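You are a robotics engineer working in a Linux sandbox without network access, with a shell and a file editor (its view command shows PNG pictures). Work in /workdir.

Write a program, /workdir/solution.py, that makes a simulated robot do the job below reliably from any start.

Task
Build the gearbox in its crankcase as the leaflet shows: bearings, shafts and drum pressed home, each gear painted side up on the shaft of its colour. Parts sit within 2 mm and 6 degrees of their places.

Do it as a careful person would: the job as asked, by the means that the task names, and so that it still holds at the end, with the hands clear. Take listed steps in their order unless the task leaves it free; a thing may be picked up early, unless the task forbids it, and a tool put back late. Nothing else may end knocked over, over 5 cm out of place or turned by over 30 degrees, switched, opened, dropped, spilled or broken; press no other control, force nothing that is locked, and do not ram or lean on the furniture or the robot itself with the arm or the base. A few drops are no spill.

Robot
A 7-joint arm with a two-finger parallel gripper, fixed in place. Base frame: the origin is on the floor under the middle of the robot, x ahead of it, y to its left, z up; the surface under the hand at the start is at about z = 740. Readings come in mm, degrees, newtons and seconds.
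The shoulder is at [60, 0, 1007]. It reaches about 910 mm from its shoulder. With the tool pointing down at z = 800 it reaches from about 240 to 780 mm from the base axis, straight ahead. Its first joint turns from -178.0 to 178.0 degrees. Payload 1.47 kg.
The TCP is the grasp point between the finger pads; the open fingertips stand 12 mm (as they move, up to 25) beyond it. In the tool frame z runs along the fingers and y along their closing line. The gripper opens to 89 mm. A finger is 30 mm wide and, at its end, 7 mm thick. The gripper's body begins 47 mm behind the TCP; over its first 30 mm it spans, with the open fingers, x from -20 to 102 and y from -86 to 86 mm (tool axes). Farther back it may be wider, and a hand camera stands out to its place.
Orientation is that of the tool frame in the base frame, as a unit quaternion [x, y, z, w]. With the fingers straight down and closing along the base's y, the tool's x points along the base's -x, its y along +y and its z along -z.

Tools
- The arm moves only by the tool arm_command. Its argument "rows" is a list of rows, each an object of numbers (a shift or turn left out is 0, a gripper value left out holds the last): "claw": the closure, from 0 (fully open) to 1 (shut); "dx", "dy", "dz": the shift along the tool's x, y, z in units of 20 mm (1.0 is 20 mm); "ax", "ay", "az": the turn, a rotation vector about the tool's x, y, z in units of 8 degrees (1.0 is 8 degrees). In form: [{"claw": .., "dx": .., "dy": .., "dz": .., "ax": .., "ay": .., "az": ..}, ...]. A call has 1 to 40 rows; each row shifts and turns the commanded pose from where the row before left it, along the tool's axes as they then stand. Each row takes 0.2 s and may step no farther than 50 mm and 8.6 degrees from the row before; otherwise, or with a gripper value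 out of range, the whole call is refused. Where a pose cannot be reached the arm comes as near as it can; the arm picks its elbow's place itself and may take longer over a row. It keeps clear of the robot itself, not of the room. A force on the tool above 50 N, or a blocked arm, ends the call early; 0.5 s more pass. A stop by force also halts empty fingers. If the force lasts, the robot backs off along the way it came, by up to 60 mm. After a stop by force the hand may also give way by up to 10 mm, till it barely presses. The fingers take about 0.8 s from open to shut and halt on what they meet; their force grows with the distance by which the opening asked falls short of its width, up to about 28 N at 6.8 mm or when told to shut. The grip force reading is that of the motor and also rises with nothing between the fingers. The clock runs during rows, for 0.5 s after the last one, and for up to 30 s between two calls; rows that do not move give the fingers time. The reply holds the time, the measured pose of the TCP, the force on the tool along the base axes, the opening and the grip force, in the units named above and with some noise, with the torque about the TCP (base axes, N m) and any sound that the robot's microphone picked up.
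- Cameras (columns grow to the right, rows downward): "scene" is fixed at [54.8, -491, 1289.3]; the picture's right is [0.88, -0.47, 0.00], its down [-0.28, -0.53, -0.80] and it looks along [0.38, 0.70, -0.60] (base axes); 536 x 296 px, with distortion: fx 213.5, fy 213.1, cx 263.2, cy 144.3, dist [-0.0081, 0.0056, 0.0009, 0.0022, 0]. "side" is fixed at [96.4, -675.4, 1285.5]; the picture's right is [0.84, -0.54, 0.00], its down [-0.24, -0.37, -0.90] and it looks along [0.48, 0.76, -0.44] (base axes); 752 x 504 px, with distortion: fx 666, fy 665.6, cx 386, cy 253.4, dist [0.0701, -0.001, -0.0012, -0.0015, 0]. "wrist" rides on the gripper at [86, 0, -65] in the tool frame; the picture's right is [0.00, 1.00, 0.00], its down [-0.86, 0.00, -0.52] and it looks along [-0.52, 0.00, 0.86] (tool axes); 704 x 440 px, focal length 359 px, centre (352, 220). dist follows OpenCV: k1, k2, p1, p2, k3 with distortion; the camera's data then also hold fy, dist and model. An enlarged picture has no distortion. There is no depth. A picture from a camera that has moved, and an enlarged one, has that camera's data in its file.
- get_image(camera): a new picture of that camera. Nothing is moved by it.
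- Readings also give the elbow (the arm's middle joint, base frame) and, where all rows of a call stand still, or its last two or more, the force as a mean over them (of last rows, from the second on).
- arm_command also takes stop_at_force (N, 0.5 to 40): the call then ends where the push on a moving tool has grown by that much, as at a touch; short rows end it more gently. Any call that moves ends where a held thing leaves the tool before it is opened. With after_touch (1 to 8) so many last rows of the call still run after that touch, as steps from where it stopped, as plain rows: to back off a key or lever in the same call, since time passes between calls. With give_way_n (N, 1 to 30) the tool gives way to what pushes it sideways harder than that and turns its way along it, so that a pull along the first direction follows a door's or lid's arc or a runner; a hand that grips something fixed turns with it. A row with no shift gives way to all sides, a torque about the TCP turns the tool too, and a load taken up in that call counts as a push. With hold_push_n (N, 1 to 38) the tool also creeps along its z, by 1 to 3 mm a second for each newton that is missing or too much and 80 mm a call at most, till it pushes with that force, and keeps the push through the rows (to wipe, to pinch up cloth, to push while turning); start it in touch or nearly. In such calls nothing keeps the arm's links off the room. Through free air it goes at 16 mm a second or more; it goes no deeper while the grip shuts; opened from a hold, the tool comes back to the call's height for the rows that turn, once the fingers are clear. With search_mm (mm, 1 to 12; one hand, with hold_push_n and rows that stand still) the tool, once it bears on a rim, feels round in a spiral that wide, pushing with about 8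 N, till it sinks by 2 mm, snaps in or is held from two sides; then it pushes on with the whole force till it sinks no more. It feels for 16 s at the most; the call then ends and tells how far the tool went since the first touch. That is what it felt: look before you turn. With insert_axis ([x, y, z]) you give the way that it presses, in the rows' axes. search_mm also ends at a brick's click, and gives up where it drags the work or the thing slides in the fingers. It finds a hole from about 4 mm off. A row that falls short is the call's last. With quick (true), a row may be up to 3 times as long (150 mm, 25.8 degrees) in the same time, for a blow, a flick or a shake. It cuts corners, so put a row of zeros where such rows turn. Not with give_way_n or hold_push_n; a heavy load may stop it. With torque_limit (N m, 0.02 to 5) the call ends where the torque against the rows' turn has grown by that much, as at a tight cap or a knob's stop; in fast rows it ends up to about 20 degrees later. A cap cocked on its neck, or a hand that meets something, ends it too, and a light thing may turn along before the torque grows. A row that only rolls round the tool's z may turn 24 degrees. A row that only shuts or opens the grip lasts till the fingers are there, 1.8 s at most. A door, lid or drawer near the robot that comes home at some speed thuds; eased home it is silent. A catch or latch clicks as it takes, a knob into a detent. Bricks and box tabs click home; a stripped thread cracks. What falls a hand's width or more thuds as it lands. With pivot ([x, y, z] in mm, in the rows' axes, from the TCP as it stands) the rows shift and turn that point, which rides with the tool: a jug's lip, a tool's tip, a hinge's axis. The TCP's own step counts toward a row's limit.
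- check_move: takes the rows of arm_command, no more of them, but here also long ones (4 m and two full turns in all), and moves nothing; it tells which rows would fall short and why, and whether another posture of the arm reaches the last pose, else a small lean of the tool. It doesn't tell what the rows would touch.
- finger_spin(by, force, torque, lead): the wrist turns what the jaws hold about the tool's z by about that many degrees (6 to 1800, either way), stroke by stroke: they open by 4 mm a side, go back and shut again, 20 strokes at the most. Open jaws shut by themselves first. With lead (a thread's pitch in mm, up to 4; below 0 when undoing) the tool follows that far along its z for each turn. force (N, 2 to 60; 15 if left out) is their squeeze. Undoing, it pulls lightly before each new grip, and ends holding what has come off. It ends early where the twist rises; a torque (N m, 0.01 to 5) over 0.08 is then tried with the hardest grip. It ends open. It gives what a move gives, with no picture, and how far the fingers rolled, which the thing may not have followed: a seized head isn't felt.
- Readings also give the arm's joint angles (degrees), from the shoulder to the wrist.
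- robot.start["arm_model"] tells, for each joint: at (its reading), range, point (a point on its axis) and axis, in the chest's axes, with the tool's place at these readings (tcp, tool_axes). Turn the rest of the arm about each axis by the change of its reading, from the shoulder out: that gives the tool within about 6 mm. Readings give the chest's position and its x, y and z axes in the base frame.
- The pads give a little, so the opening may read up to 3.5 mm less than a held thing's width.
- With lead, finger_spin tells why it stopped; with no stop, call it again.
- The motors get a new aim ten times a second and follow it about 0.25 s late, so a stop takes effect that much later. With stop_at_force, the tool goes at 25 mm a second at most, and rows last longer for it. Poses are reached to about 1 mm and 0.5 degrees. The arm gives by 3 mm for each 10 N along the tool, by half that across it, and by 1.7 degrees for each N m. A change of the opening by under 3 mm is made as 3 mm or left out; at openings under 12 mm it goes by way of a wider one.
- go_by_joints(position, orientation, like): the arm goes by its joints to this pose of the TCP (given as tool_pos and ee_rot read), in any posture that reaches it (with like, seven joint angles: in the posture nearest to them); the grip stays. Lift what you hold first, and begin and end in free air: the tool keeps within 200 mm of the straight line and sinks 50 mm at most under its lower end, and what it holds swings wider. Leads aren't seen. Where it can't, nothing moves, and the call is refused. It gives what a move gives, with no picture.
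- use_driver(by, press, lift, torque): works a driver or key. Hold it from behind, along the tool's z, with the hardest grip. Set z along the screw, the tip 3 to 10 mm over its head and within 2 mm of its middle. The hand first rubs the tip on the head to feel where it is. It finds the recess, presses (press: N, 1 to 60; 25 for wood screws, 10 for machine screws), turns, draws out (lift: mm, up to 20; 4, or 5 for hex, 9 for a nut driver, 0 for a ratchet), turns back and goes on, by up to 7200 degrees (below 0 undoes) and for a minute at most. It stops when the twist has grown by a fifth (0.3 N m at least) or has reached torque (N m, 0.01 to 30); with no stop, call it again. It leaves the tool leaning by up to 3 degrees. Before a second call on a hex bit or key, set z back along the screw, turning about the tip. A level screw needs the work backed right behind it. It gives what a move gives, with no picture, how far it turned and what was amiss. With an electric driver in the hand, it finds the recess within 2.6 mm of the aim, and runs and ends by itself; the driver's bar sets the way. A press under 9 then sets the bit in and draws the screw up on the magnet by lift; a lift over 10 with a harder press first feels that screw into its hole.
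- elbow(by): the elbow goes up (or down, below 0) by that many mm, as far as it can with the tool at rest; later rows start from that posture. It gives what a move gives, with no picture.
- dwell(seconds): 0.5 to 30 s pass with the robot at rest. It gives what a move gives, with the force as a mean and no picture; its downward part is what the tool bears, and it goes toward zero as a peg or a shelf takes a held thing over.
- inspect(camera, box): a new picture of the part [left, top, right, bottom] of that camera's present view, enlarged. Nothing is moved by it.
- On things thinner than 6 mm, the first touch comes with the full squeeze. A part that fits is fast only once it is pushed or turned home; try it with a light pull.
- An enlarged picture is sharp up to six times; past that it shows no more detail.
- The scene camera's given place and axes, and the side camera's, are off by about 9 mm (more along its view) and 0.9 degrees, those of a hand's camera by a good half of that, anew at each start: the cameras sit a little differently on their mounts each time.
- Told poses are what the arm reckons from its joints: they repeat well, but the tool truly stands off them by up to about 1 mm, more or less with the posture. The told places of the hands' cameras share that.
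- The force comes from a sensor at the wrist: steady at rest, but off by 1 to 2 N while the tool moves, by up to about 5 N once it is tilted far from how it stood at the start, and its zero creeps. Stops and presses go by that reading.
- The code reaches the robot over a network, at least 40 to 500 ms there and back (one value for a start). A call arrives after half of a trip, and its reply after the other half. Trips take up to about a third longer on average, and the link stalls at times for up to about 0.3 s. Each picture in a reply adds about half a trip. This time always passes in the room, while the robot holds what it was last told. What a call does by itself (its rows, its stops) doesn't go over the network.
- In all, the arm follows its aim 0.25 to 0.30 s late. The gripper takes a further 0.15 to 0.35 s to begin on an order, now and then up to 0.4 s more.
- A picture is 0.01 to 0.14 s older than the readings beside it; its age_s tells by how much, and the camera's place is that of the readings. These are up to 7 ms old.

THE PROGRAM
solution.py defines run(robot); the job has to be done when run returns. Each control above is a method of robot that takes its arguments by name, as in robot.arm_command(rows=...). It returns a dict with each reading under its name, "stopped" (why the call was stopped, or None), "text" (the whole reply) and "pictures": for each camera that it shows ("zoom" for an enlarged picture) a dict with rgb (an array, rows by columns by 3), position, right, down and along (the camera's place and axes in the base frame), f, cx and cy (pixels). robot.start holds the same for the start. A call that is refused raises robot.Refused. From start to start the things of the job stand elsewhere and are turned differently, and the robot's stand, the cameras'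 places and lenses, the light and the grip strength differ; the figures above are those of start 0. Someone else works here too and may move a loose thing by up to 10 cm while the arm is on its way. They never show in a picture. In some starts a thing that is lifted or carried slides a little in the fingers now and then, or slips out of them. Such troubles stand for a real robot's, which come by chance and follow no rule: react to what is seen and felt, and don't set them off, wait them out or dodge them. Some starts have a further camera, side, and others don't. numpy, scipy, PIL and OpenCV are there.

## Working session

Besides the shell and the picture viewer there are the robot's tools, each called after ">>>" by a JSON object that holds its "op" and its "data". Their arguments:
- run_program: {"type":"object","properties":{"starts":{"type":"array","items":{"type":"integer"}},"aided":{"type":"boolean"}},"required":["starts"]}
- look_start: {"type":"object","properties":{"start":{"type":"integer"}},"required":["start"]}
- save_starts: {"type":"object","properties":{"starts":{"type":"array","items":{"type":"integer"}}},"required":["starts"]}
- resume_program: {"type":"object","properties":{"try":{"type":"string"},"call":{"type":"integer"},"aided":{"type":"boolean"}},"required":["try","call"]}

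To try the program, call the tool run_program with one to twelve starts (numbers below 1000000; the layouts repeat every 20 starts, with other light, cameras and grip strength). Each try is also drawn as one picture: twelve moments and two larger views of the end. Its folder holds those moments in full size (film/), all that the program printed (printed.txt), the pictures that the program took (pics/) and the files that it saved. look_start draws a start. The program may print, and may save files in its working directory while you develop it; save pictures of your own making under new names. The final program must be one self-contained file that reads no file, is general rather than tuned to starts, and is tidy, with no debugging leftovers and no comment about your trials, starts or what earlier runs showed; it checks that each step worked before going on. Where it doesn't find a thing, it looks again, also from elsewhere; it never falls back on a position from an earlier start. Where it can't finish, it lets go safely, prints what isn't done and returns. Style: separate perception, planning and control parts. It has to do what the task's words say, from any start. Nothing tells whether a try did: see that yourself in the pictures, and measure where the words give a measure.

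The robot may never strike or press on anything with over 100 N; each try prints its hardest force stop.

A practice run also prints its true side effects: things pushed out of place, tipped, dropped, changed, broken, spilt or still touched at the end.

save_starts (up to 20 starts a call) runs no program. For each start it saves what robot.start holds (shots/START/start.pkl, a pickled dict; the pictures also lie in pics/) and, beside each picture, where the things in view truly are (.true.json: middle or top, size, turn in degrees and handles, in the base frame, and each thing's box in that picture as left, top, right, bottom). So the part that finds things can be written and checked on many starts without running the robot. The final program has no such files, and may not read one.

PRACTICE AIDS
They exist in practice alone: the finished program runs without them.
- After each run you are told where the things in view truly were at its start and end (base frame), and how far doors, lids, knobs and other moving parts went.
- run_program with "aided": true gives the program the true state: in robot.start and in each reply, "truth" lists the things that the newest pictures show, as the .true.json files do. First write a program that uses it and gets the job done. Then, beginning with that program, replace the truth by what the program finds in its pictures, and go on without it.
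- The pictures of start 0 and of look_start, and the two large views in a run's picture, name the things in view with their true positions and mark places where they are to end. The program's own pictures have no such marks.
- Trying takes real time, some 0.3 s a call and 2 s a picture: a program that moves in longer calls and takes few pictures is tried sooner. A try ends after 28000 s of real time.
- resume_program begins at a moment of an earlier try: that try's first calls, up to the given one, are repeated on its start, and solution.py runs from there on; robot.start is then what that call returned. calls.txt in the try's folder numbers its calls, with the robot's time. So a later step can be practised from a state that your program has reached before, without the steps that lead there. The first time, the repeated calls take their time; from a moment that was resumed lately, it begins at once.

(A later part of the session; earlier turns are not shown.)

View /workdir/tmp/w0.png

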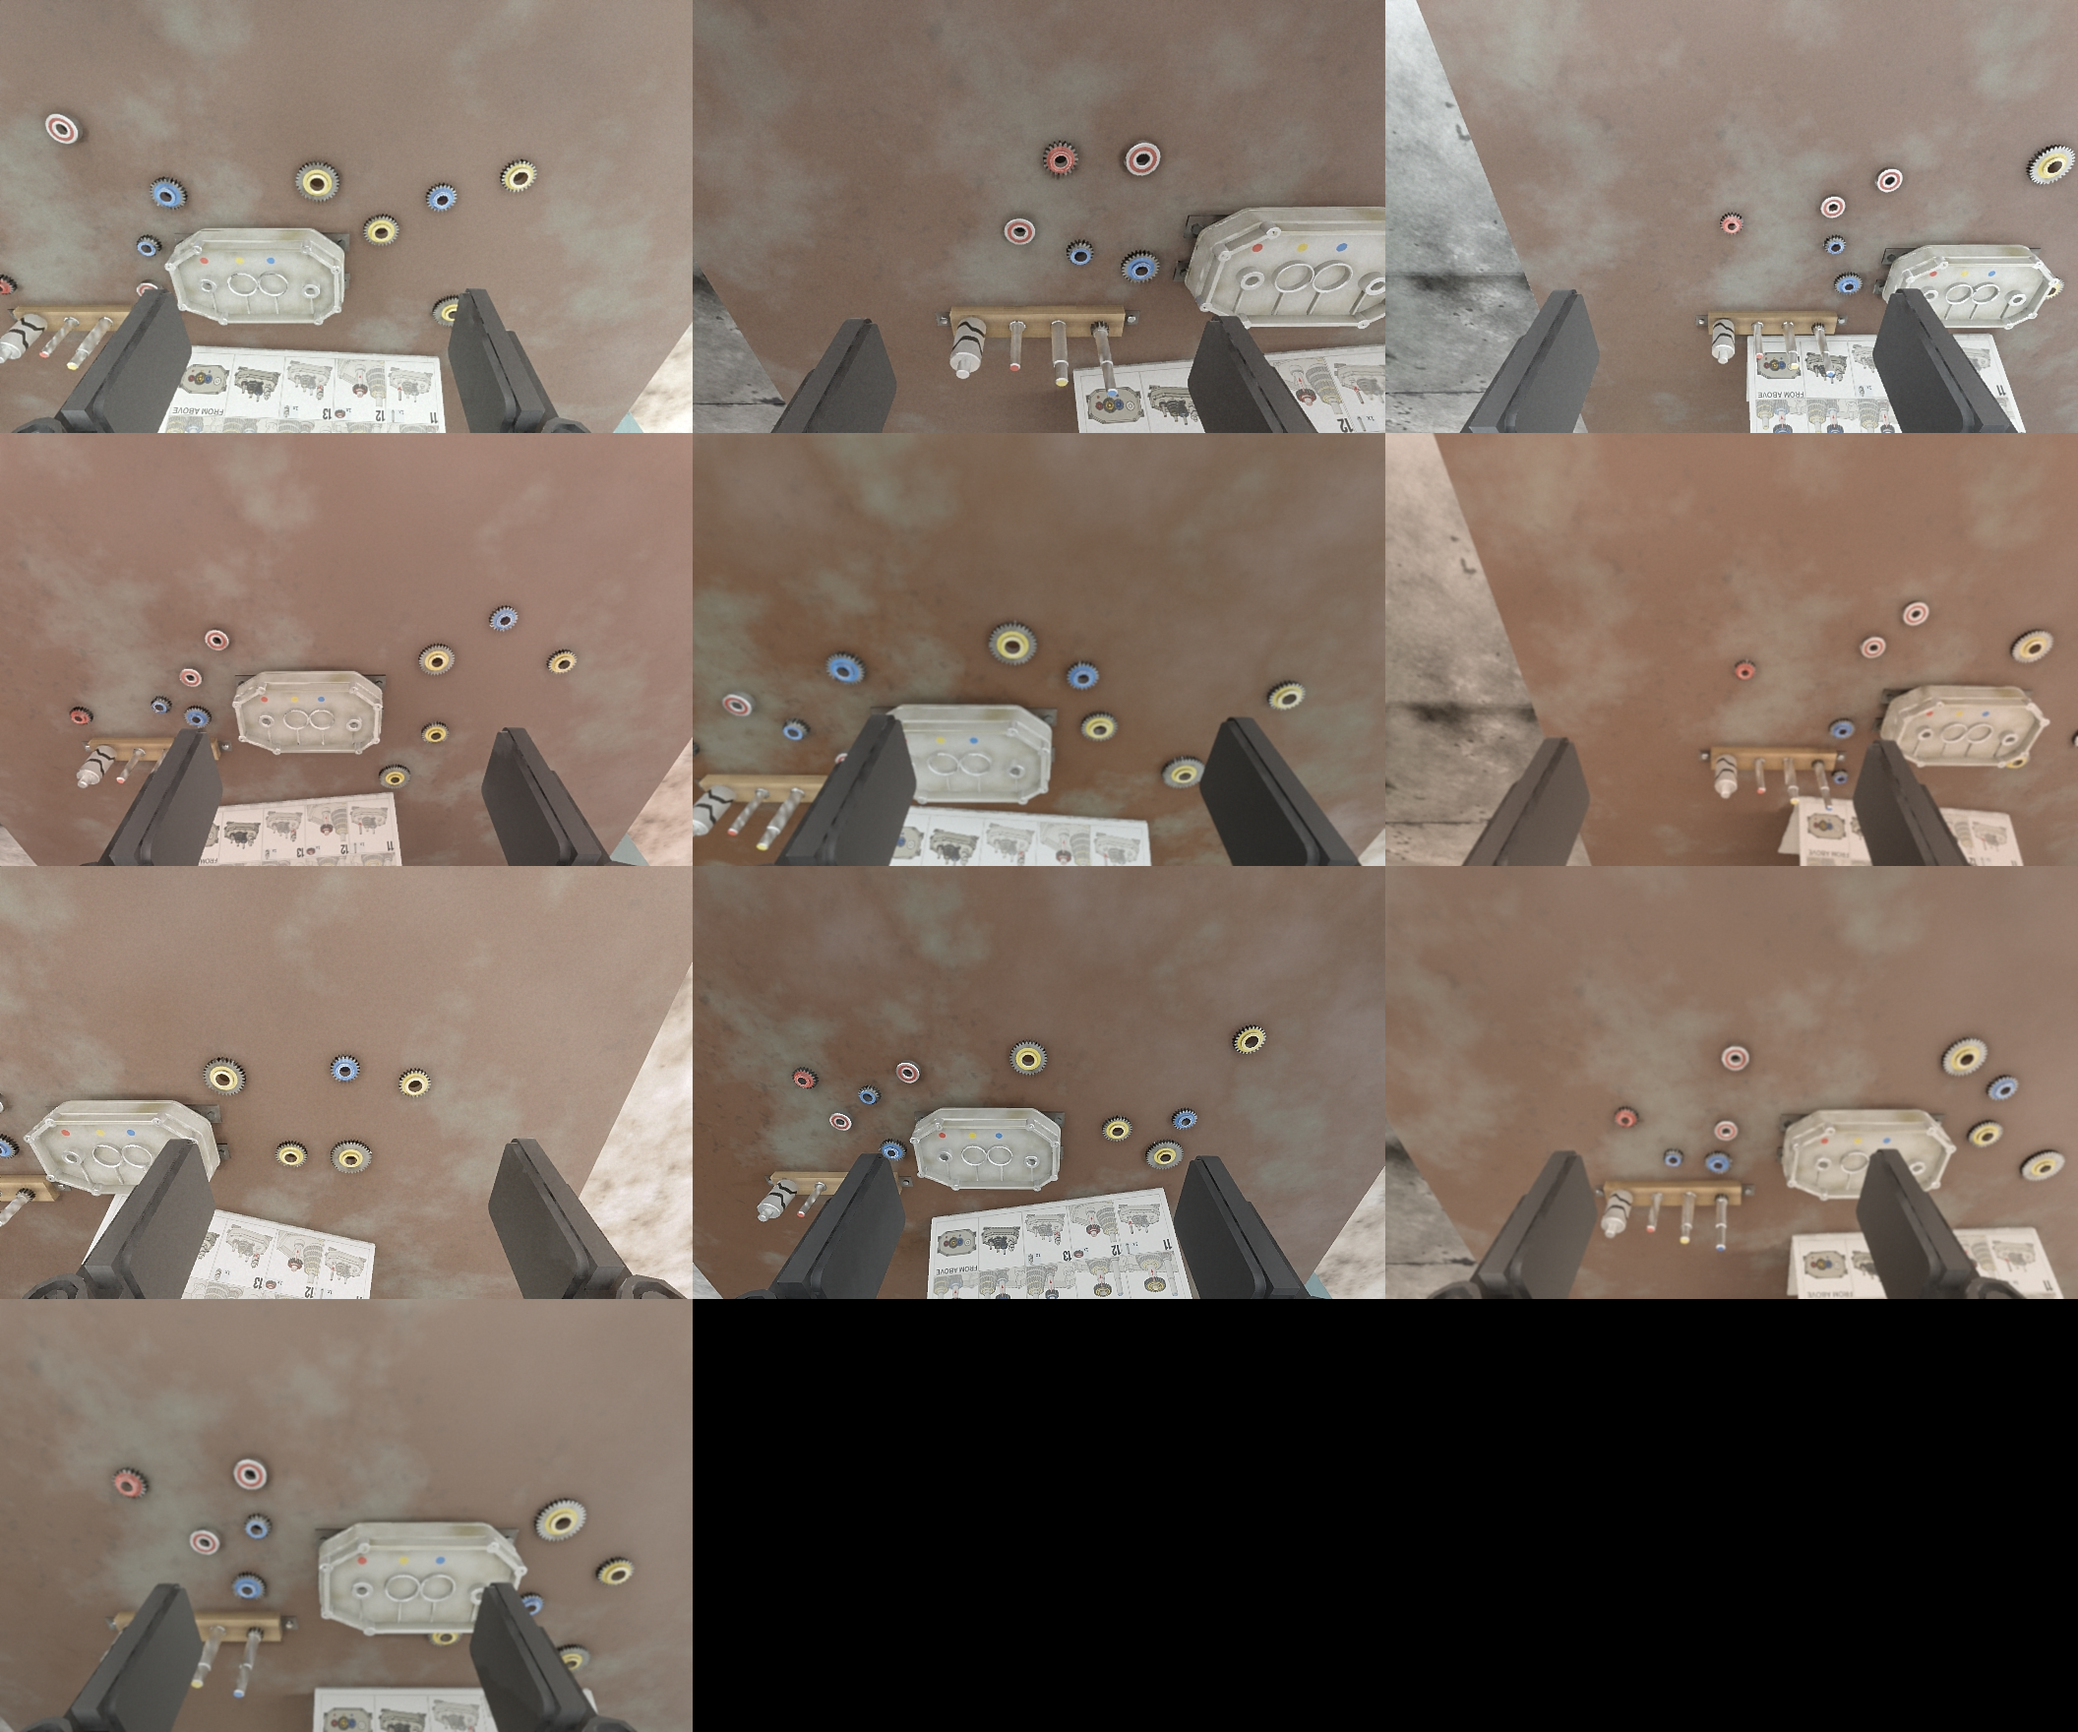

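View /workdir/tmp/w1.png

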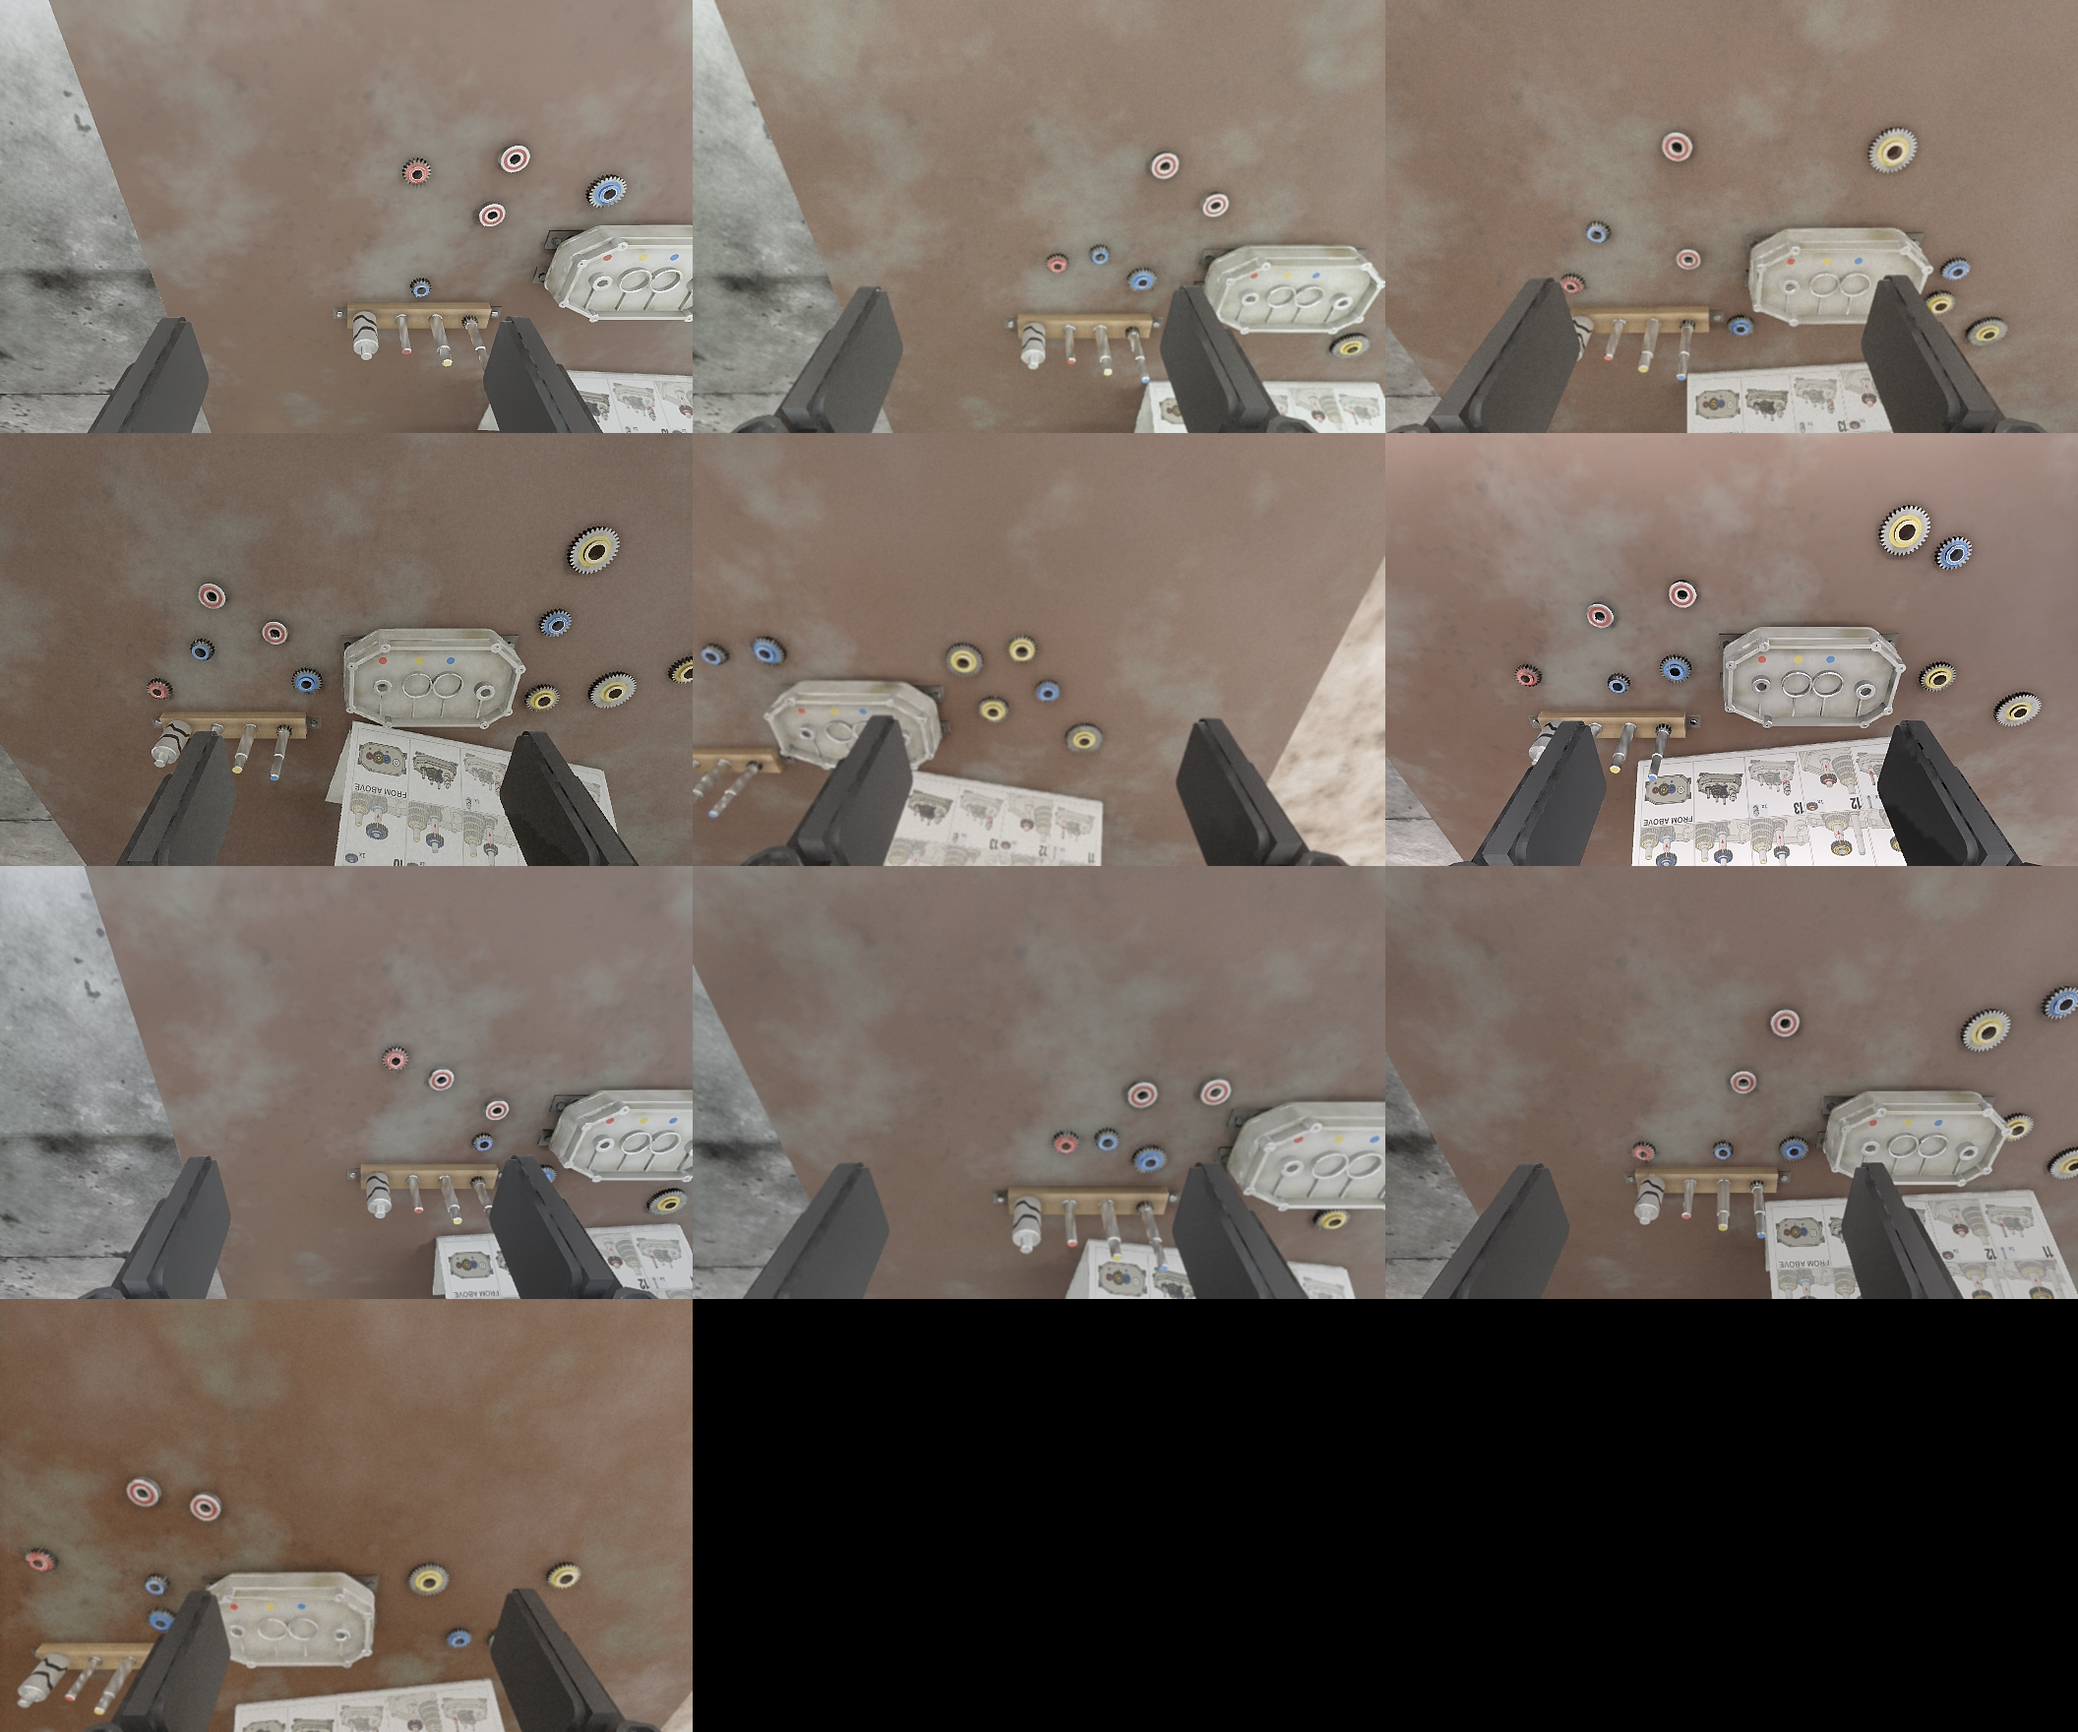

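```bash
cd /workdir; grep -v START tmp/layouts.txt | sort | awk '{print}' | cut -c1-110 | grep -E "shaft|drum|spindle" | uniq -c; python3 - <<'E'
import json,glob,numpy as np,collections
D=collections.defaultdict(list)
for i in range(20):
    T={}
    for f in glob.glob(f'shots/{i}/pics/*.true.json'):
        for t in json.load(open(f))['things']:
            T[(t['name'],tuple(t['centre']))]=t
    for t in T.values(): D[t['name']].append(t['centre']+[t['tilt'],t['yaw']]+t['size'])
for k,v in D.items():
    v=np.array(v); print(k,len(v),v.min(0),v.max(0), 'maxr',np.hypot(v[:,0],v[:,1]).max())
E
```

```text
     20     countershaft [740.0, -190.0, 787.0] [20.0, 20.0, 85.0] -90.0 0 [744.0, 830.0]
     20     kick-start spindle [740.0, -240.0, 778.0] [20.0, 20.0, 68.0] -90.0 0 [744.0, 812.0]
     20     mainshaft [740.0, -140.0, 793.0] [19.0, 19.0, 97.0] -90.0 0 [744.0, 842.0]
     20     shift drum [740.0, -295.0, 782.0] [34.0, 33.0, 76.0] -90.0 0 [744.0, 820.0]
biggest yellow-ringed gear 20 [ 663.  191.  746.    0. -127.   55.   55.   12.] [816. 376. 746.   0. -55.  55.  55.  12.] maxr 863.2456197398282
big yellow-ringed gear 20 [ 459.  102.  746.    0. -128.   48.   48.   12.] [596. 241. 746.   0. -52.  48.  48.  12.] maxr 639.9257769460455
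small yellow-ringed gear 20 [ 585.  110.  746.    0. -122.   42.   42.   12.] [780. 266. 746.   0. -62.  42.  42.  12.] maxr 791.2578593606512
smallest yellow-ringed gear 20 [ 472.  257.  746.    0. -128.   36.   36.   12.] [659. 437. 746.   0. -56.  36.  36.  12.] maxr 770.7846651302814
small blue-ringed gear 20 [ 541. -243.  746.    0. -114.   27.   27.   12.] [787. -91. 746.   0. -54.  27.  27.  12.] maxr 792.2436493907667
medium blue-ringed gear 20 [ 464.  191.  746.    0. -115.   33.   33.   12.] [733. 349. 746.   0. -51.  33.  33.  12.] maxr 762.8610620552081
big blue-ringed gear 20 [ 532. -149.  746.    0. -113.   39.   39.   12.] [757.  -8. 746.   0. -59.  39.  39.  12.] maxr 759.5347260000691
red-ringed gear 20 [ 499. -320.  746.    0. -124.   30.   30.   12.] [ 684. -192.  746.    0.  -59.   30.   30.   12.] maxr 748.513192936504
gearbox bearing 40 [ 452. -233.  745.    0. -130.   32.   32.   10.] [714. -28. 745.   0. -53.  32.  32.  10.] maxr 714.6299741824436
mainshaft 20 [ 740. -140.  793.    0.  -90.   19.   19.   97.] [ 740. -140.  793.    0.  -90.   19.   19.   97.] maxr 753.1268153505092
countershaft 20 [ 740. -190.  787.    0.  -90.   20.   20.   85.] [ 740. -190.  787.    0.  -90.   20.   20.   85.] maxr 764.0026177965623
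kick-start spindle 20 [ 740. -240.  778.    0.  -90.   20.   20.   68.] [ 740. -240.  778.    0.  -90.   20.   20.   68.] maxr 777.946013551069
shift drum 20 [ 740. -295.  782.    0.  -90.   34.   33.   76.] [ 740. -295.  782.    0.  -90.   34.   33.   76.] maxr 796.6335418497015
```

```bash
cd /workdir; cat > base.py <<'E'
import numpy as np, cv2, math, pickle
from scipy.spatial.transform import Rotation as Rot

def down_R(yaw=0.0, pitch=0.0):
    """tool pointing down; yaw about base z; pitch>0 leans fingers outward (+x)"""
    R0=np.diag([-1.,1.,-1.])
    return Rot.from_euler('z',yaw,degrees=True).as_matrix()@Rot.from_euler('y',-pitch,degrees=True).as_matrix()@R0

class Arm:
    def __init__(s,robot):
        s.robot=robot; s.last=robot.start
        s.p=np.array(robot.start['tool_pos'],float); s.R=Rot.from_quat(robot.start['ee_rot']).as_matrix()
        s.claw=0.0
    def rows(s,p,R,step=40,turn=8,claw=None):
        p=np.array(p,float)
        rv=Rot.from_matrix(s.R.T@R).as_rotvec(degrees=True)
        n=max(1,int(math.ceil(max(np.linalg.norm(p-s.p)/step,np.linalg.norm(rv)/turn))))
        rows=[];Rc=s.R.copy()
        if claw is not None: s.claw=claw
        for i in range(n):
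            d=Rc.T@(p-s.p)/n/20; a=rv/n/8
            rows.append(dict(claw=s.claw,dx=d[0],dy=d[1],dz=d[2],ax=a[0],ay=a[1],az=a[2]))
            Rc=Rc@Rot.from_rotvec(rv/n,degrees=True).as_matrix()
        s.p=p;s.R=R
        return rows
    def move(s,p,R=None,step=40,turn=8,claw=None,**kw):
        rows=s.rows(p,s.R if R is None else R,step,turn,claw)
        s.last=s.robot.arm_command(rows=rows,**kw)
        return s.last
def show(tag,r):
    print(tag,{k:v for k,v in r.items() if k not in('pictures','text','truth','arm_model')}, list(r.get('pictures',{})))
E
cat > e1.py <<'E'
def run(robot):
    a=Arm(robot)
    r=robot.inspect(camera='side',box=[420,70,700,330]); print(r['text'])
    print({k:v for k,v in r['pictures']['zoom'].items() if k!='rgb'}, r['pictures']['zoom']['rgb'].shape)
    r=a.move([600,30,1020],down_R(0,20)); print(r['text']); show('m',r)
    r=robot.get_image(camera='wrist'); print(r['text'])
    r=a.move([640,30,1000],down_R(0,25)); show('m',r)
    r=robot.get_image(camera='wrist')
    for b in ([100,0,400,200],[300,0,600,200],[100,150,400,350],[300,150,600,350]):
        r=robot.inspect(camera='wrist',box=b)
        print({k:v for k,v in r['pictures']['zoom'].items() if k!='rgb'}, r['pictures']['zoom']['rgb'].shape)
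    r=a.move([660,30,900],down_R(0,0)); show('m',r)
    r=robot.get_image(camera='wrist')
    r=robot.inspect(camera='wrist',box=[200,0,500,200])
    print(r.get('truth'))
E
cat base.py e1.py > solution.py
```

```text
(no output)
```

>>> {"op": "run_program", "data": {"starts": [0], "aided": true}}

```text
start 0: the program ran to its end; ended at 7 s after 12 calls; force stops 0; side effects: none; picture: runs/002_start0/film.png
truly, at the start (base frame, mm): biggest yellow-ringed gear middle [729.0, 323.0, 746.0], turned -121.0 degrees; big yellow-ringed gear middle [517.0, 132.0, 746.0], turned -128.0 degrees; small yellow-ringed gear middle [585.0, 210.0, 746.0], turned -95.0 degrees; smallest yellow-ringed gear middle [510.0, 366.0, 746.0], turned -124.0 degrees; small blue-ringed gear middle [609.0, -93.0, 746.0], turned -81.0 degrees; medium blue-ringed gear middle [538.0, 280.0, 746.0], turned -55.0 degrees; big blue-ringed gear middle [532.0, -48.0, 746.0], turned -76.0 degrees; red-ringed gear middle [676.0, -320.0, 746.0], turned -88.0 degrees; gearbox bearing middle [686.0, -114.0, 745.0], turned -112.0 degrees; gearbox bearing middle [452.0, -139.0, 745.0], turned -71.0 degrees; mainshaft middle [740.0, -140.0, 793.0], turned -90.0 degrees; countershaft middle [740.0, -190.0, 787.0], turned -90.0 degrees; kick-start spindle middle [740.0, -240.0, 778.0], turned -90.0 degrees; shift drum middle [740.0, -295.0, 782.0], turned -90.0 degrees
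truly, at the end (base frame, mm): biggest yellow-ringed gear middle [729.0, 323.0, 746.0], turned -121.0 degrees; big yellow-ringed gear middle [517.0, 132.0, 746.0], turned -128.0 degrees; small yellow-ringed gear middle [585.0, 210.0, 746.0], turned -95.0 degrees; smallest yellow-ringed gear middle [510.0, 366.0, 746.0], turned -124.0 degrees; small blue-ringed gear middle [609.0, -93.0, 746.0], turned -81.0 degrees; medium blue-ringed gear middle [538.0, 280.0, 746.0], turned -55.0 degrees; big blue-ringed gear middle [532.0, -48.0, 746.0], turned -76.0 degrees; red-ringed gear middle [676.0, -320.0, 746.0], turned -88.0 degrees; gearbox bearing middle [686.0, -114.0, 745.0], turned -112.0 degrees; gearbox bearing middle [452.0, -139.0, 745.0], turned -71.0 degrees; mainshaft middle [740.0, -140.0, 793.0], turned -90.0 degrees; countershaft middle [740.0, -190.0, 787.0], turned -90.0 degrees; kick-start spindle middle [740.0, -240.0, 778.0], turned -90.0 degrees; shift drum middle [740.0, -295.0, 782.0], turned -90.0 degrees; leaflet middle [918.0, 101.0, 873.0], turned -94.0 degrees
gles': [137.5, -47.8, -114.9, 87.1, -44.2, 73.9, -151.9], 'elbow': [263.0, -121.1, 1187.9], "joints allow a turn about the tool's z of": [350.0, -30.0], 'chest position': [0.0, -0.1, 1006.9], 'chest axes': [[1.0, 0.0001, 0.0], [-0.0001, 1.0, 0.0], [0.0, 0.0, 1.0]]} []
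[{'name': 'biggest yellow-ringed gear', 'centre': [729.0, 323.0, 746.0], 'size': [55.0, 55.0, 12.0], 'yaw': -121.0, 'tilt': 0, 'foot_top_z': [740.0, 752.0]}, {'name': 'big yellow-ringed gear', 'centre': [517.0, 132.0, 746.0], 'size': [48.0, 48.0, 12.0], 'yaw': -128.0, 'tilt': 0, 'foot_top_z': [740.0, 752.0]}, {'name': 'small yellow-ringed gear', 'centre': [585.0, 210.0, 746.0], 'size': [42.0, 42.0, 12.0], 'yaw': -95.0, 'tilt': 0, 'foot_top_z': [740.0, 752.0]}, {'name': 'smallest yellow-ringed gear', 'centre': [510.0, 366.0, 746.0], 'size': [36.0, 36.0, 12.0], 'yaw': -124.0, 'tilt': 0, 'foot_top_z': [740.0, 752.0]}, {'name': 'small blue-ringed gear', 'centre': [609.0, -93.0, 746.0], 'size': [27.0, 27.0, 12.0], 'yaw': -81.0, 'tilt': 0, 'foot_top_z': [740.0, 752.0]}, {'name': 'medium blue-ringed gear', 'centre': [538.0, 280.0, 746.0], 'size': [33.0, 33.0, 12.0], 'yaw': -55.0, 'tilt': 0, 'foot_top_z': [740.0, 752.0]}, {'name': 'big blue-ringed gear', 'centre': [532.0, -48.0, 746.0], 'size': [39.0, 39.0, 12.0], 'yaw': -76.0, 'tilt': 0, 'foot_top_z': [740.0, 752.0]}, {'name': 'red-ringed gear', 'centre': [676.0, -320.0, 746.0], 'size': [30.0, 30.0, 12.0], 'yaw': -88.0, 'tilt': 0, 'foot_top_z': [740.0, 752.0]}, {'name': 'gearbox bearing', 'centre': [686.0, -114.0, 745.0], 'size': [32.0, 32.0, 10.0], 'yaw': -112.0, 'tilt': 0, 'foot_top_z': [740.0, 750.0]}, {'name': 'gearbox bearing', 'centre': [452.0, -139.0, 745.0], 'size': [32.0, 32.0, 10.0], 'yaw': -71.0, 'tilt': 0, 'foot_top_z': [740.0, 750.0]}, {'name': 'mainshaft', 'centre': [740.0, -140.0, 793.0], 'size': [19.0, 19.0, 97.0], 'yaw': -90.0, 'tilt': 0, 'foot_top_z': [744.0, 842.0]}, {'name': 'countershaft', 'centre': [740.0, -190.0, 787.0], 'size': [20.0, 20.0, 85.0], 'yaw': -90.0, 'tilt': 0, 'foot_top_z': [744.0, 830.0]}, {'name':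 'kick-start spindle', 'centre': [740.0, -240.0, 778.0], 'size': [20.0, 20.0, 68.0], 'yaw': -90.0, 'tilt': 0, 'foot_top_z': [744.0, 812.0]}, {'name': 'shift drum', 'centre': [740.0, -295.0, 782.0], 'size': [34.0, 33.0, 76.0], 'yaw': -90.0, 'tilt': 0, 'foot_top_z': [744.0, 820.0]}, {'name': 'leaflet', 'centre': [918.0, 101.0, 873.0], 'size': [420.0, 193.0, 265.0], 'yaw': -94.0, 'tilt': 0, 'foot_top_z': [740.0, 1005.0]}]
```

```bash
cd /workdir; ls -R runs/002_start0; cat runs/002_start0/calls.txt; cut -c1-900 runs/002_start0/printed.txt | head -70
```

```text
runs/002_start0:
calls.txt
film
film.png
pics
printed.txt
solution.py

runs/002_start0/film:
00_0s.png
01_0s.png
02_0s.png
03_6s.png
04_6s.png
05_6s.png
06_6s.png
07_6s.png
08_6s.png
09_7s.png
10_7s.png
11_7s.png

runs/002_start0/pics:
000_scene.json
000_scene.png
000_side.json
000_side.png
000_wrist.json
000_wrist.png
001_zoom.json
001_zoom.png
003_wrist.json
003_wrist.png
005_wrist.json
005_wrist.png
006_zoom.json
006_zoom.png
007_zoom.json
007_zoom.png
008_zoom.json
008_zoom.png
009_zoom.json
009_zoom.png
012_wrist.json
012_wrist.png
013_zoom.json
013_zoom.png
1 0.1 s inspect
2 2.1 s arm_command
3 2.3 s get_image
4 3.4 s arm_command
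5 3.6 s get_image
6 3.8 s inspect
7 4.1 s inspect
8 4.3 s inspect
9 4.5 s inspect
10 6.1 s arm_command
11 6.3 s get_image
12 6.5 s inspect
1.94 times; it has an f, cx and cy of its own
{'position': array([  96.4, -675.4, 1285.5]), 'right': array([ 0.8438, -0.5367,  0.    ]), 'down': array([-0.2377, -0.3737, -0.8966]), 'along': array([ 0.4811,  0.7565, -0.4429]), 'f': 1294.8, 'cx': 41.8, 'cy': 354.5, 'age_s': 0.043} (503, 752, 3)
time_s: 2.1
tool_pos: [600.2, 29.0, 1020.4]
ee_rot: [0.0, 0.985, -0.001, 0.174]
ft_force: [-1.0, 0.3, -0.9]
moment: [-0.05, -0.2, -0.02]
grip_width: 88.8
grasp_force: 0.0
joint angles: [96.4, -29.6, -80.8, 114.7, -41.5, 55.6, -148.5]
elbow: [127.0, -131.0, 1265.9]
joints allow a turn about the tool's z of: [340.0, -40.0]
chest position: [0.1, -0.1, 1006.9]
chest axes: [[1.0, 0.0, -0.0001], [0.0, 1.0, 0.0], [0.0001, 0.0, 1.0]]
m {'stopped': None, 'time_s': 2.1, 'tool_pos': [600.2, 29.0, 1020.4], 'ee_rot': [0.0, 0.985, -0.001, 0.174], 'ft_force': [-1.0, 0.3, -0.9], 'moment': [-0.05, -0.2, -0.02], 'grip_width': 88.8, 'grasp_force': 0.0, 'joint angles': [96.4, -29.6, -80.8, 114.7, -41.5, 55.6, -148.5], 'elbow': [127.0, -131.0, 1265.9], "joints allow a turn about the tool's z of": [340.0, -40.0], 'chest position': [0.1, -0.1, 1006.9], 'chest axes': [[1.0, 0.0, -0.0001], [0.0, 1.0, 0.0], [0.0001, 0.0, 1.0]]} []
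taken
m {'stopped': None, 'time_s': 3.4, 'tool_pos': [639.5, 30.8, 1000.2], 'ee_rot': [0.0, 0.976, -0.002, 0.216], 'ft_force': [-1.3, 1.4, -0.9], 'moment': [-0.16, -0.24, -0.08], 'grip_width': 88.8, 'grasp_force': 0.0, 'joint angles': [106.8, -29.1, -93.1, 113.1, -46.4, 46.8, -146.0], 'elbow': [151.9, -124.0, 1261.8], "joints allow a turn about the tool's z of": [340.0, -40.0], 'chest position': [-0.1, -0.1, 1006.9], 'chest axes': [[1.0, 0.0, 0.0001], [0.0, 1.0, -0.0001], [-0.0001, 0.0001, 1.0]]} []
{'position': array([ 534.9,   30.2, 1022.8]), 'right': array([ 0.0029,  1.    , -0.0044]), 'down': array([0.5548, 0.0021, 0.832 ]), 'along': array([ 0.832 , -0.0048, -0.5547]), 'f': 789.3, 'cx': 576.4, 'cy': 484.0, 'age_s': 0.05} (440, 704, 3)
{'position': array([ 534.8,   30.2, 1022.7]), 'right': array([ 0.0028,  1.    , -0.0043]), 'down': array([0.5547, 0.002 , 0.832 ]), 'along': array([ 0.832 , -0.0047, -0.5547]), 'f': 789.3, 'cx': 136.4, 'cy': 484.0, 'age_s': 0.025} (440, 704, 3)
{'position': array([ 534.7,   30.3, 1022.7]), 'right': array([ 0.0027,  1.    , -0.0042]), 'down': array([0.5549, 0.002 , 0.8319]), 'along': array([ 0.832 , -0.0045, -0.5548]), 'f': 789.3, 'cx': 576.4, 'cy': 154.0, 'age_s': 0.033} (440, 704, 3)
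{'position': array([ 534.7,   30.3, 1022.7]), 'right': array([ 0.0027,  1.    , -0.0041]), 'down': array([0.5549, 0.0019, 0.8319]), 'along': array([ 0.8319, -0.0045, -0.5549]), 'f': 789.3, 'cx': 136.4, 'cy': 154.0, 'age_s': 0.04} (440, 704, 3)
m {'stopped': None, 'time_s': 6.1, 'tool_pos': [659.5, 29.7, 899.4], 'ee_rot': [0.0, 1.0, 0.002, 0.0], 'ft_force': [0.0, 0.3, 0.2], 'moment': [-0.02, 0.01, 0.01], 'grip_width': 88.8, 'grasp_force': 0.0, 'joint angles': [137.5, -47.8, -114.9, 87.1, -44.2, 73.9, -151.9], 'elbow': [263.0, -121.1, 1187.9], "joints allow a turn about the tool's z of": [350.0, -30.0], 'chest position': [0.0, -0.1, 1006.9], 'chest axes': [[1.0, 0.0001, 0.0], [-0.0001, 1.0, 0.0], [0.0, 0.0, 1.0]]} []
[{'name': 'biggest yellow-ringed gear', 'centre': [729.0, 323.0, 746.0], 'size': [55.0, 55.0, 12.0], 'yaw': -121.0, 'tilt': 0, 'foot_top_z': [740.0, 752.0]}, {'name': 'big yellow-ringed gear', 'centre': [517.0, 132.0, 746.0], 'size': [48.0, 48.0, 12.0], 'yaw': -128.0, 'tilt': 0, 'foot_top_z': [740.0, 752.0]}, {'name': 'small yellow-ringed gear', 'centre': [585.0, 210.0, 746.0], 'size': [42.0, 42.0, 12.0], 'yaw': -95.0, 'tilt': 0, 'foot_top_z': [740.0, 752.0]}, {'name': 'smallest yellow-ringed gear', 'centre': [510.0, 366.0, 746.0], 'size': [36.0, 36.0, 12.0], 'yaw': -124.0, 'tilt': 0, 'foot_top_z': [740.0, 752.0]}, {'name': 'small blue-ringed gear', 'centre': [609.0, -93.0, 746.0], 'size': [27.0, 27.0, 12.0], 'yaw': -81.0, 'tilt': 0, 'foot_top_z': [740.0, 752.0]}, {'name': 'medium blue-ringed gear', 'centre': [538.0, 280.0, 746.0], 'size': [33.0, 33.0, 12.0], 'yaw': -55.0, 'tilt': 0, 'fo
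```

View /workdir/runs/002_start0/film.png

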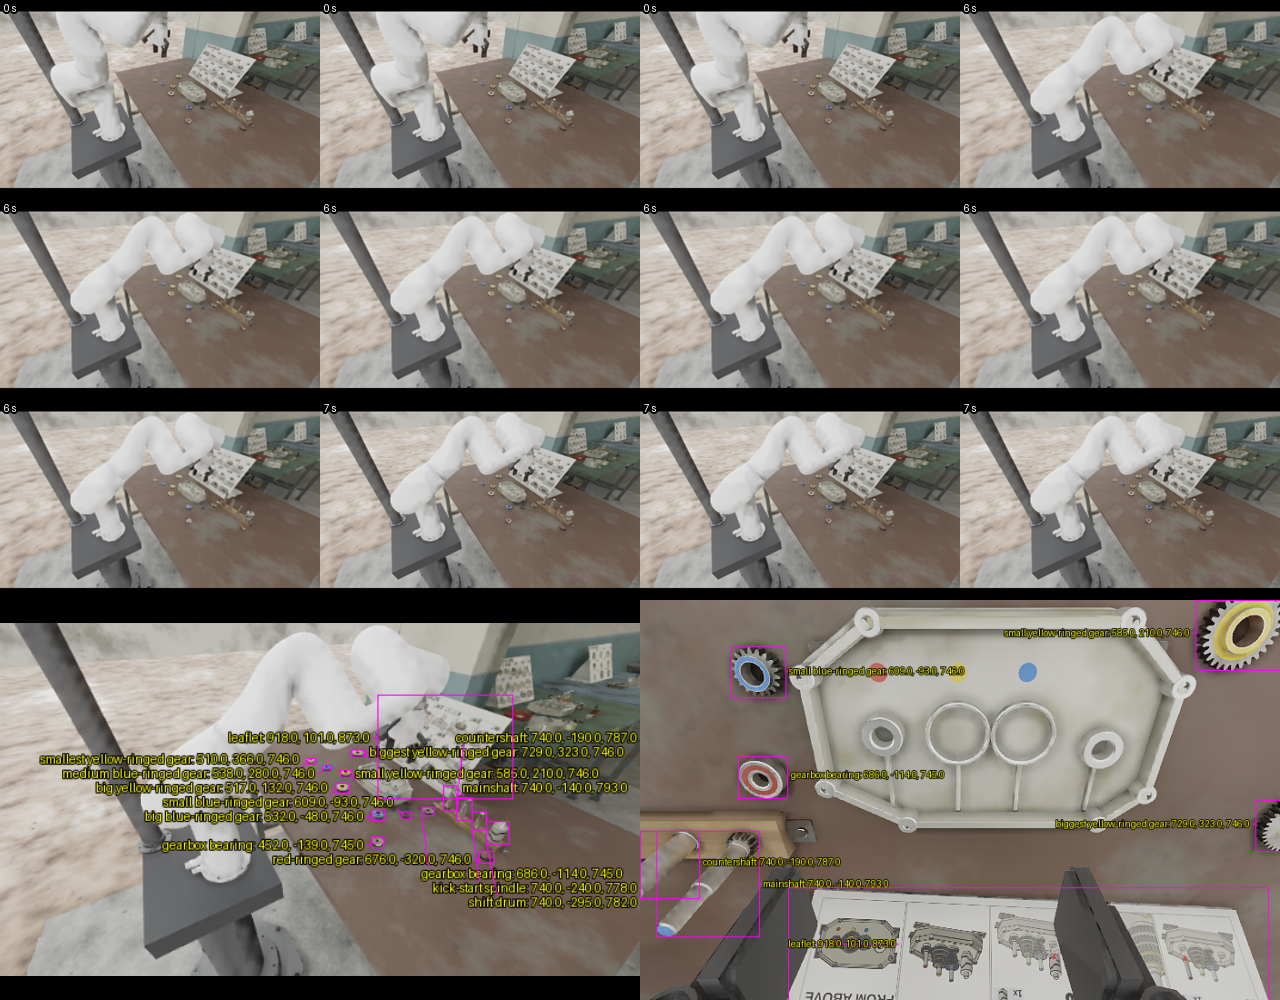

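```bash
cd /workdir; python3 -c "
import cv2, numpy as np
P='runs/002_start0/pics/'
ims=[cv2.imread(P+f'00{i}_zoom.png')[::-1,::-1] for i in (9,8,7,6)]
cv2.imwrite('tmp/a.png',np.vstack([np.hstack(ims[:2]),np.hstack(ims[2:])]))
"
```

```text
(no output)
```

View /workdir/tmp/a.png

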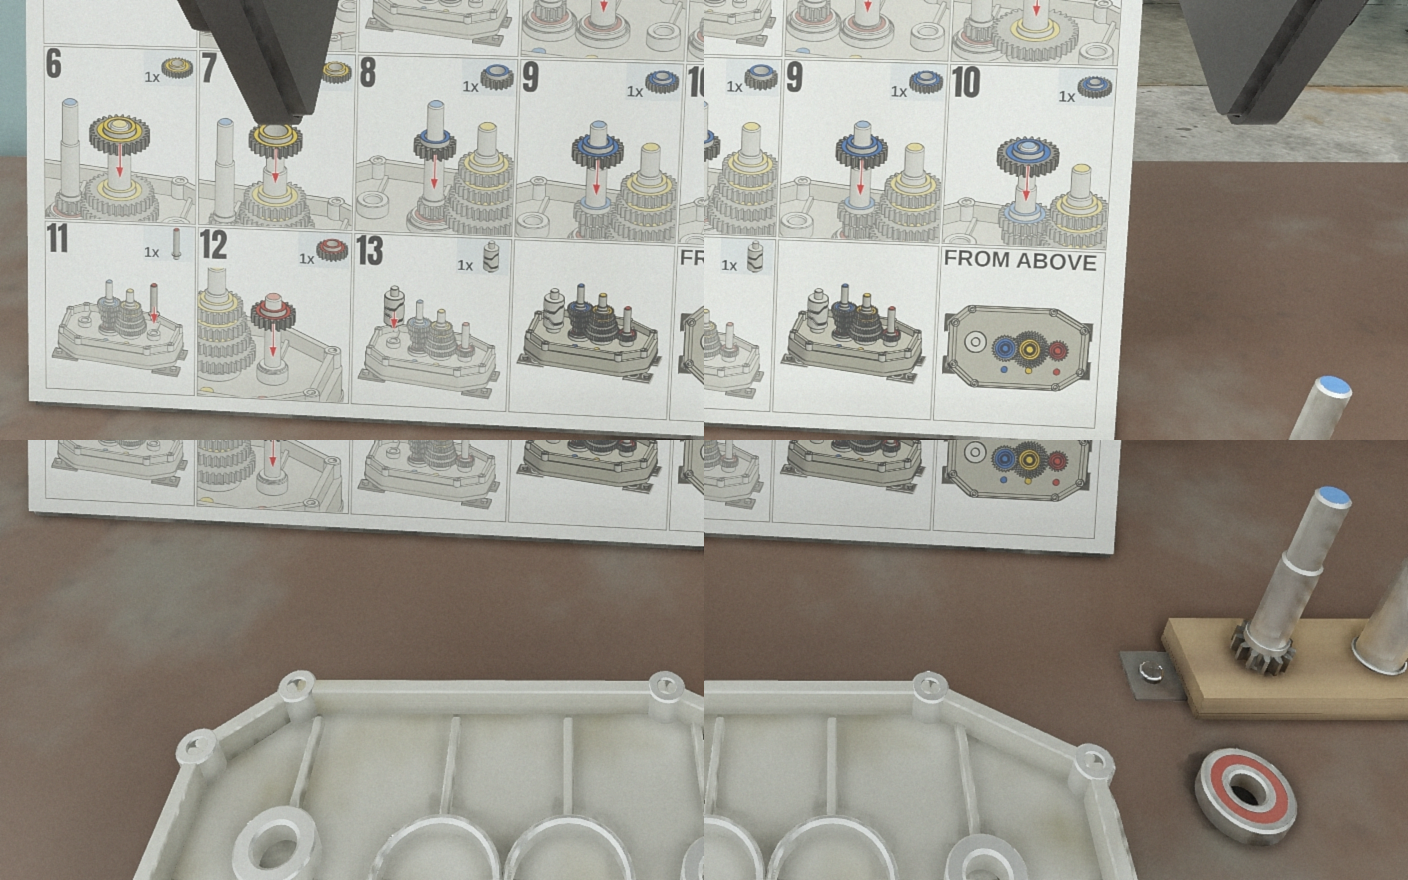

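View /workdir/runs/002_start0/pics/001_zoom.png

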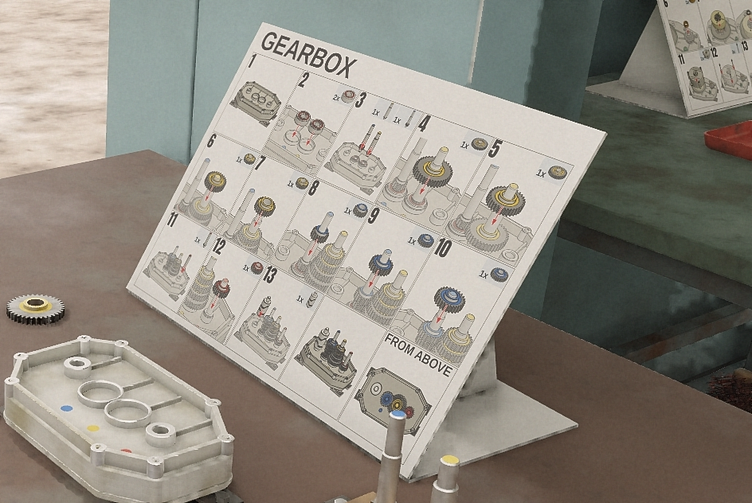

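```bash
cd /workdir; cat >> base.py <<'E'
CAM_T=np.array([86.,0,-65]); _a=math.radians(31.2)
CAM_R=np.array([[0,1,0],[-math.cos(_a),0,-math.sin(_a)],[-math.sin(_a),0,math.cos(_a)]]).T
def proj(pic,P):
    d=np.atleast_2d(P)-pic['position']; z=d@pic['along']
    return np.stack([pic['cx']+pic['f']*(d@pic['right'])/z,pic['cy']+pic['f']*(d@pic['down'])/z],-1)
def nominal_cam(a):
    Rc=a.R@CAM_R
    return dict(position=a.p+a.R@CAM_T,right=Rc[:,0],down=Rc[:,1],along=Rc[:,2],f=358.8,cx=352.,cy=220.)
LOG=[]
def keep(tag,r):
    LOG.append((tag,r))
    pickle.dump(LOG,open('log.pkl','wb'))
def zoom_at(a,tag,P,half):
    c=nominal_cam(a); P=np.array(P,float); u,v=proj(c,P)[0]
    h=half*358.8/((P-c['position'])@c['along']); w=h*1.6
    box=[int(max(0,u-w)),int(max(0,v-h)),int(min(704,u+w)),int(min(440,v+h))]
    r=a.robot.inspect(camera='wrist',box=box); r['arm']={k:v for k,v in a.last.items() if k!='pictures'}; r['box']=box
    keep(tag,r); return r
def look_pose(P,dist,yaw,pitch,v=220):
    R=down_R(yaw,pitch); d=R@CAM_R@np.array([0,(v-220)/358.8,1]); d/=np.linalg.norm(d)
    return np.array(P)-dist*d-R@CAM_T,R
E
cat > e2.py <<'E'
def run(robot):
    a=Arm(robot)
    r=robot.go_by_joints(position=[480,0,1000],orientation=[0,1,0,0],like=[0,0,0,110,0,70,-170]); show('j',r)
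    a.p=np.array([480,0,1000.]); a.R=down_R(); a.last=r
    r=a.move([640,100,1090],down_R(0,35)); show('m',r)
    r=robot.get_image(camera='wrist'); keep('leaf',r)
    zoom_at(a,'leafa',[900,190,930],65); zoom_at(a,'leafb',[900,20,930],65)
    C=[660,35,765]
    for i,(yaw,pitch,d,v) in enumerate([(0,0,220,200),(0,-20,220,150),(0,20,250,220),(45,0,220,200),(90,0,220,200),(90,-15,220,150),(135,-10,260,150)]):
        p,R=look_pose(C,d,yaw,pitch,v); r=a.move(p,R); show('m%d'%i,r)
        zoom_at(a,'case%d'%i,C,60)
    a.move([560,0,950],down_R(0,0))
    for i,(P,d,yaw,pitch,h) in enumerate([([740,-165,795],220,0,40,62),([740,-268,785],220,0,40,55),([517,132,746],200,0,0,25),([517,132,746],200,0,25,25),([532,-48,746],200,0,25,25),([452,-139,746],200,0,0,18)]):
        p,R=look_pose(P,d,yaw,pitch,180); 
        a.move([a.p[0],a.p[1],930]); a.move([p[0],p[1],930],R); r=a.move(p,R); show('p%d'%i,r)
        zoom_at(a,'part%d'%i,P,h)
E
cat base.py e2.py > solution.py
python3 - <<'E'
exec(open('/workdir/base.py').read())
C=[660,35,765]
for i,(yaw,pitch,d,v) in enumerate([(0,0,220,200),(0,-20,220,150),(0,20,250,220),(45,0,220,200),(90,0,220,200),(90,-15,220,150),(135,-10,260,150)]): print(look_pose(C,d,yaw,pitch,v)[0])
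for i,(P,d,yaw,pitch,h) in enumerate([([740,-165,795],220,0,40,62),([740,-268,785],220,0,40,55),([517,132,746],200,0,0,25),([517,132,746],200,0,25,25),([532,-48,746],200,0,25,25),([452,-139,746],200,0,0,18)]): print(look_pose(P,d,yaw,pitch,180)[0])
E
```

```text
[642.683857    35.         894.23124001]
[717.96574838  35.         894.5053835 ]
[568.21038347  35.         889.98466482]
[647.75563786  22.75563786 894.23124001]
[660.          17.683857   894.23124001]
[660.          81.45803332 899.06462427]
[640.52595725  54.47404275 941.97624312]
[ 648.53571502 -165.          894.02354545]
[ 648.53571502 -268.          884.02354545]
[518.98672803 132.         862.49867805]
[469.56611827 132.         852.42328664]
[484.56611827 -48.         852.42328664]
[ 453.98672803 -139.          862.49867805]
```

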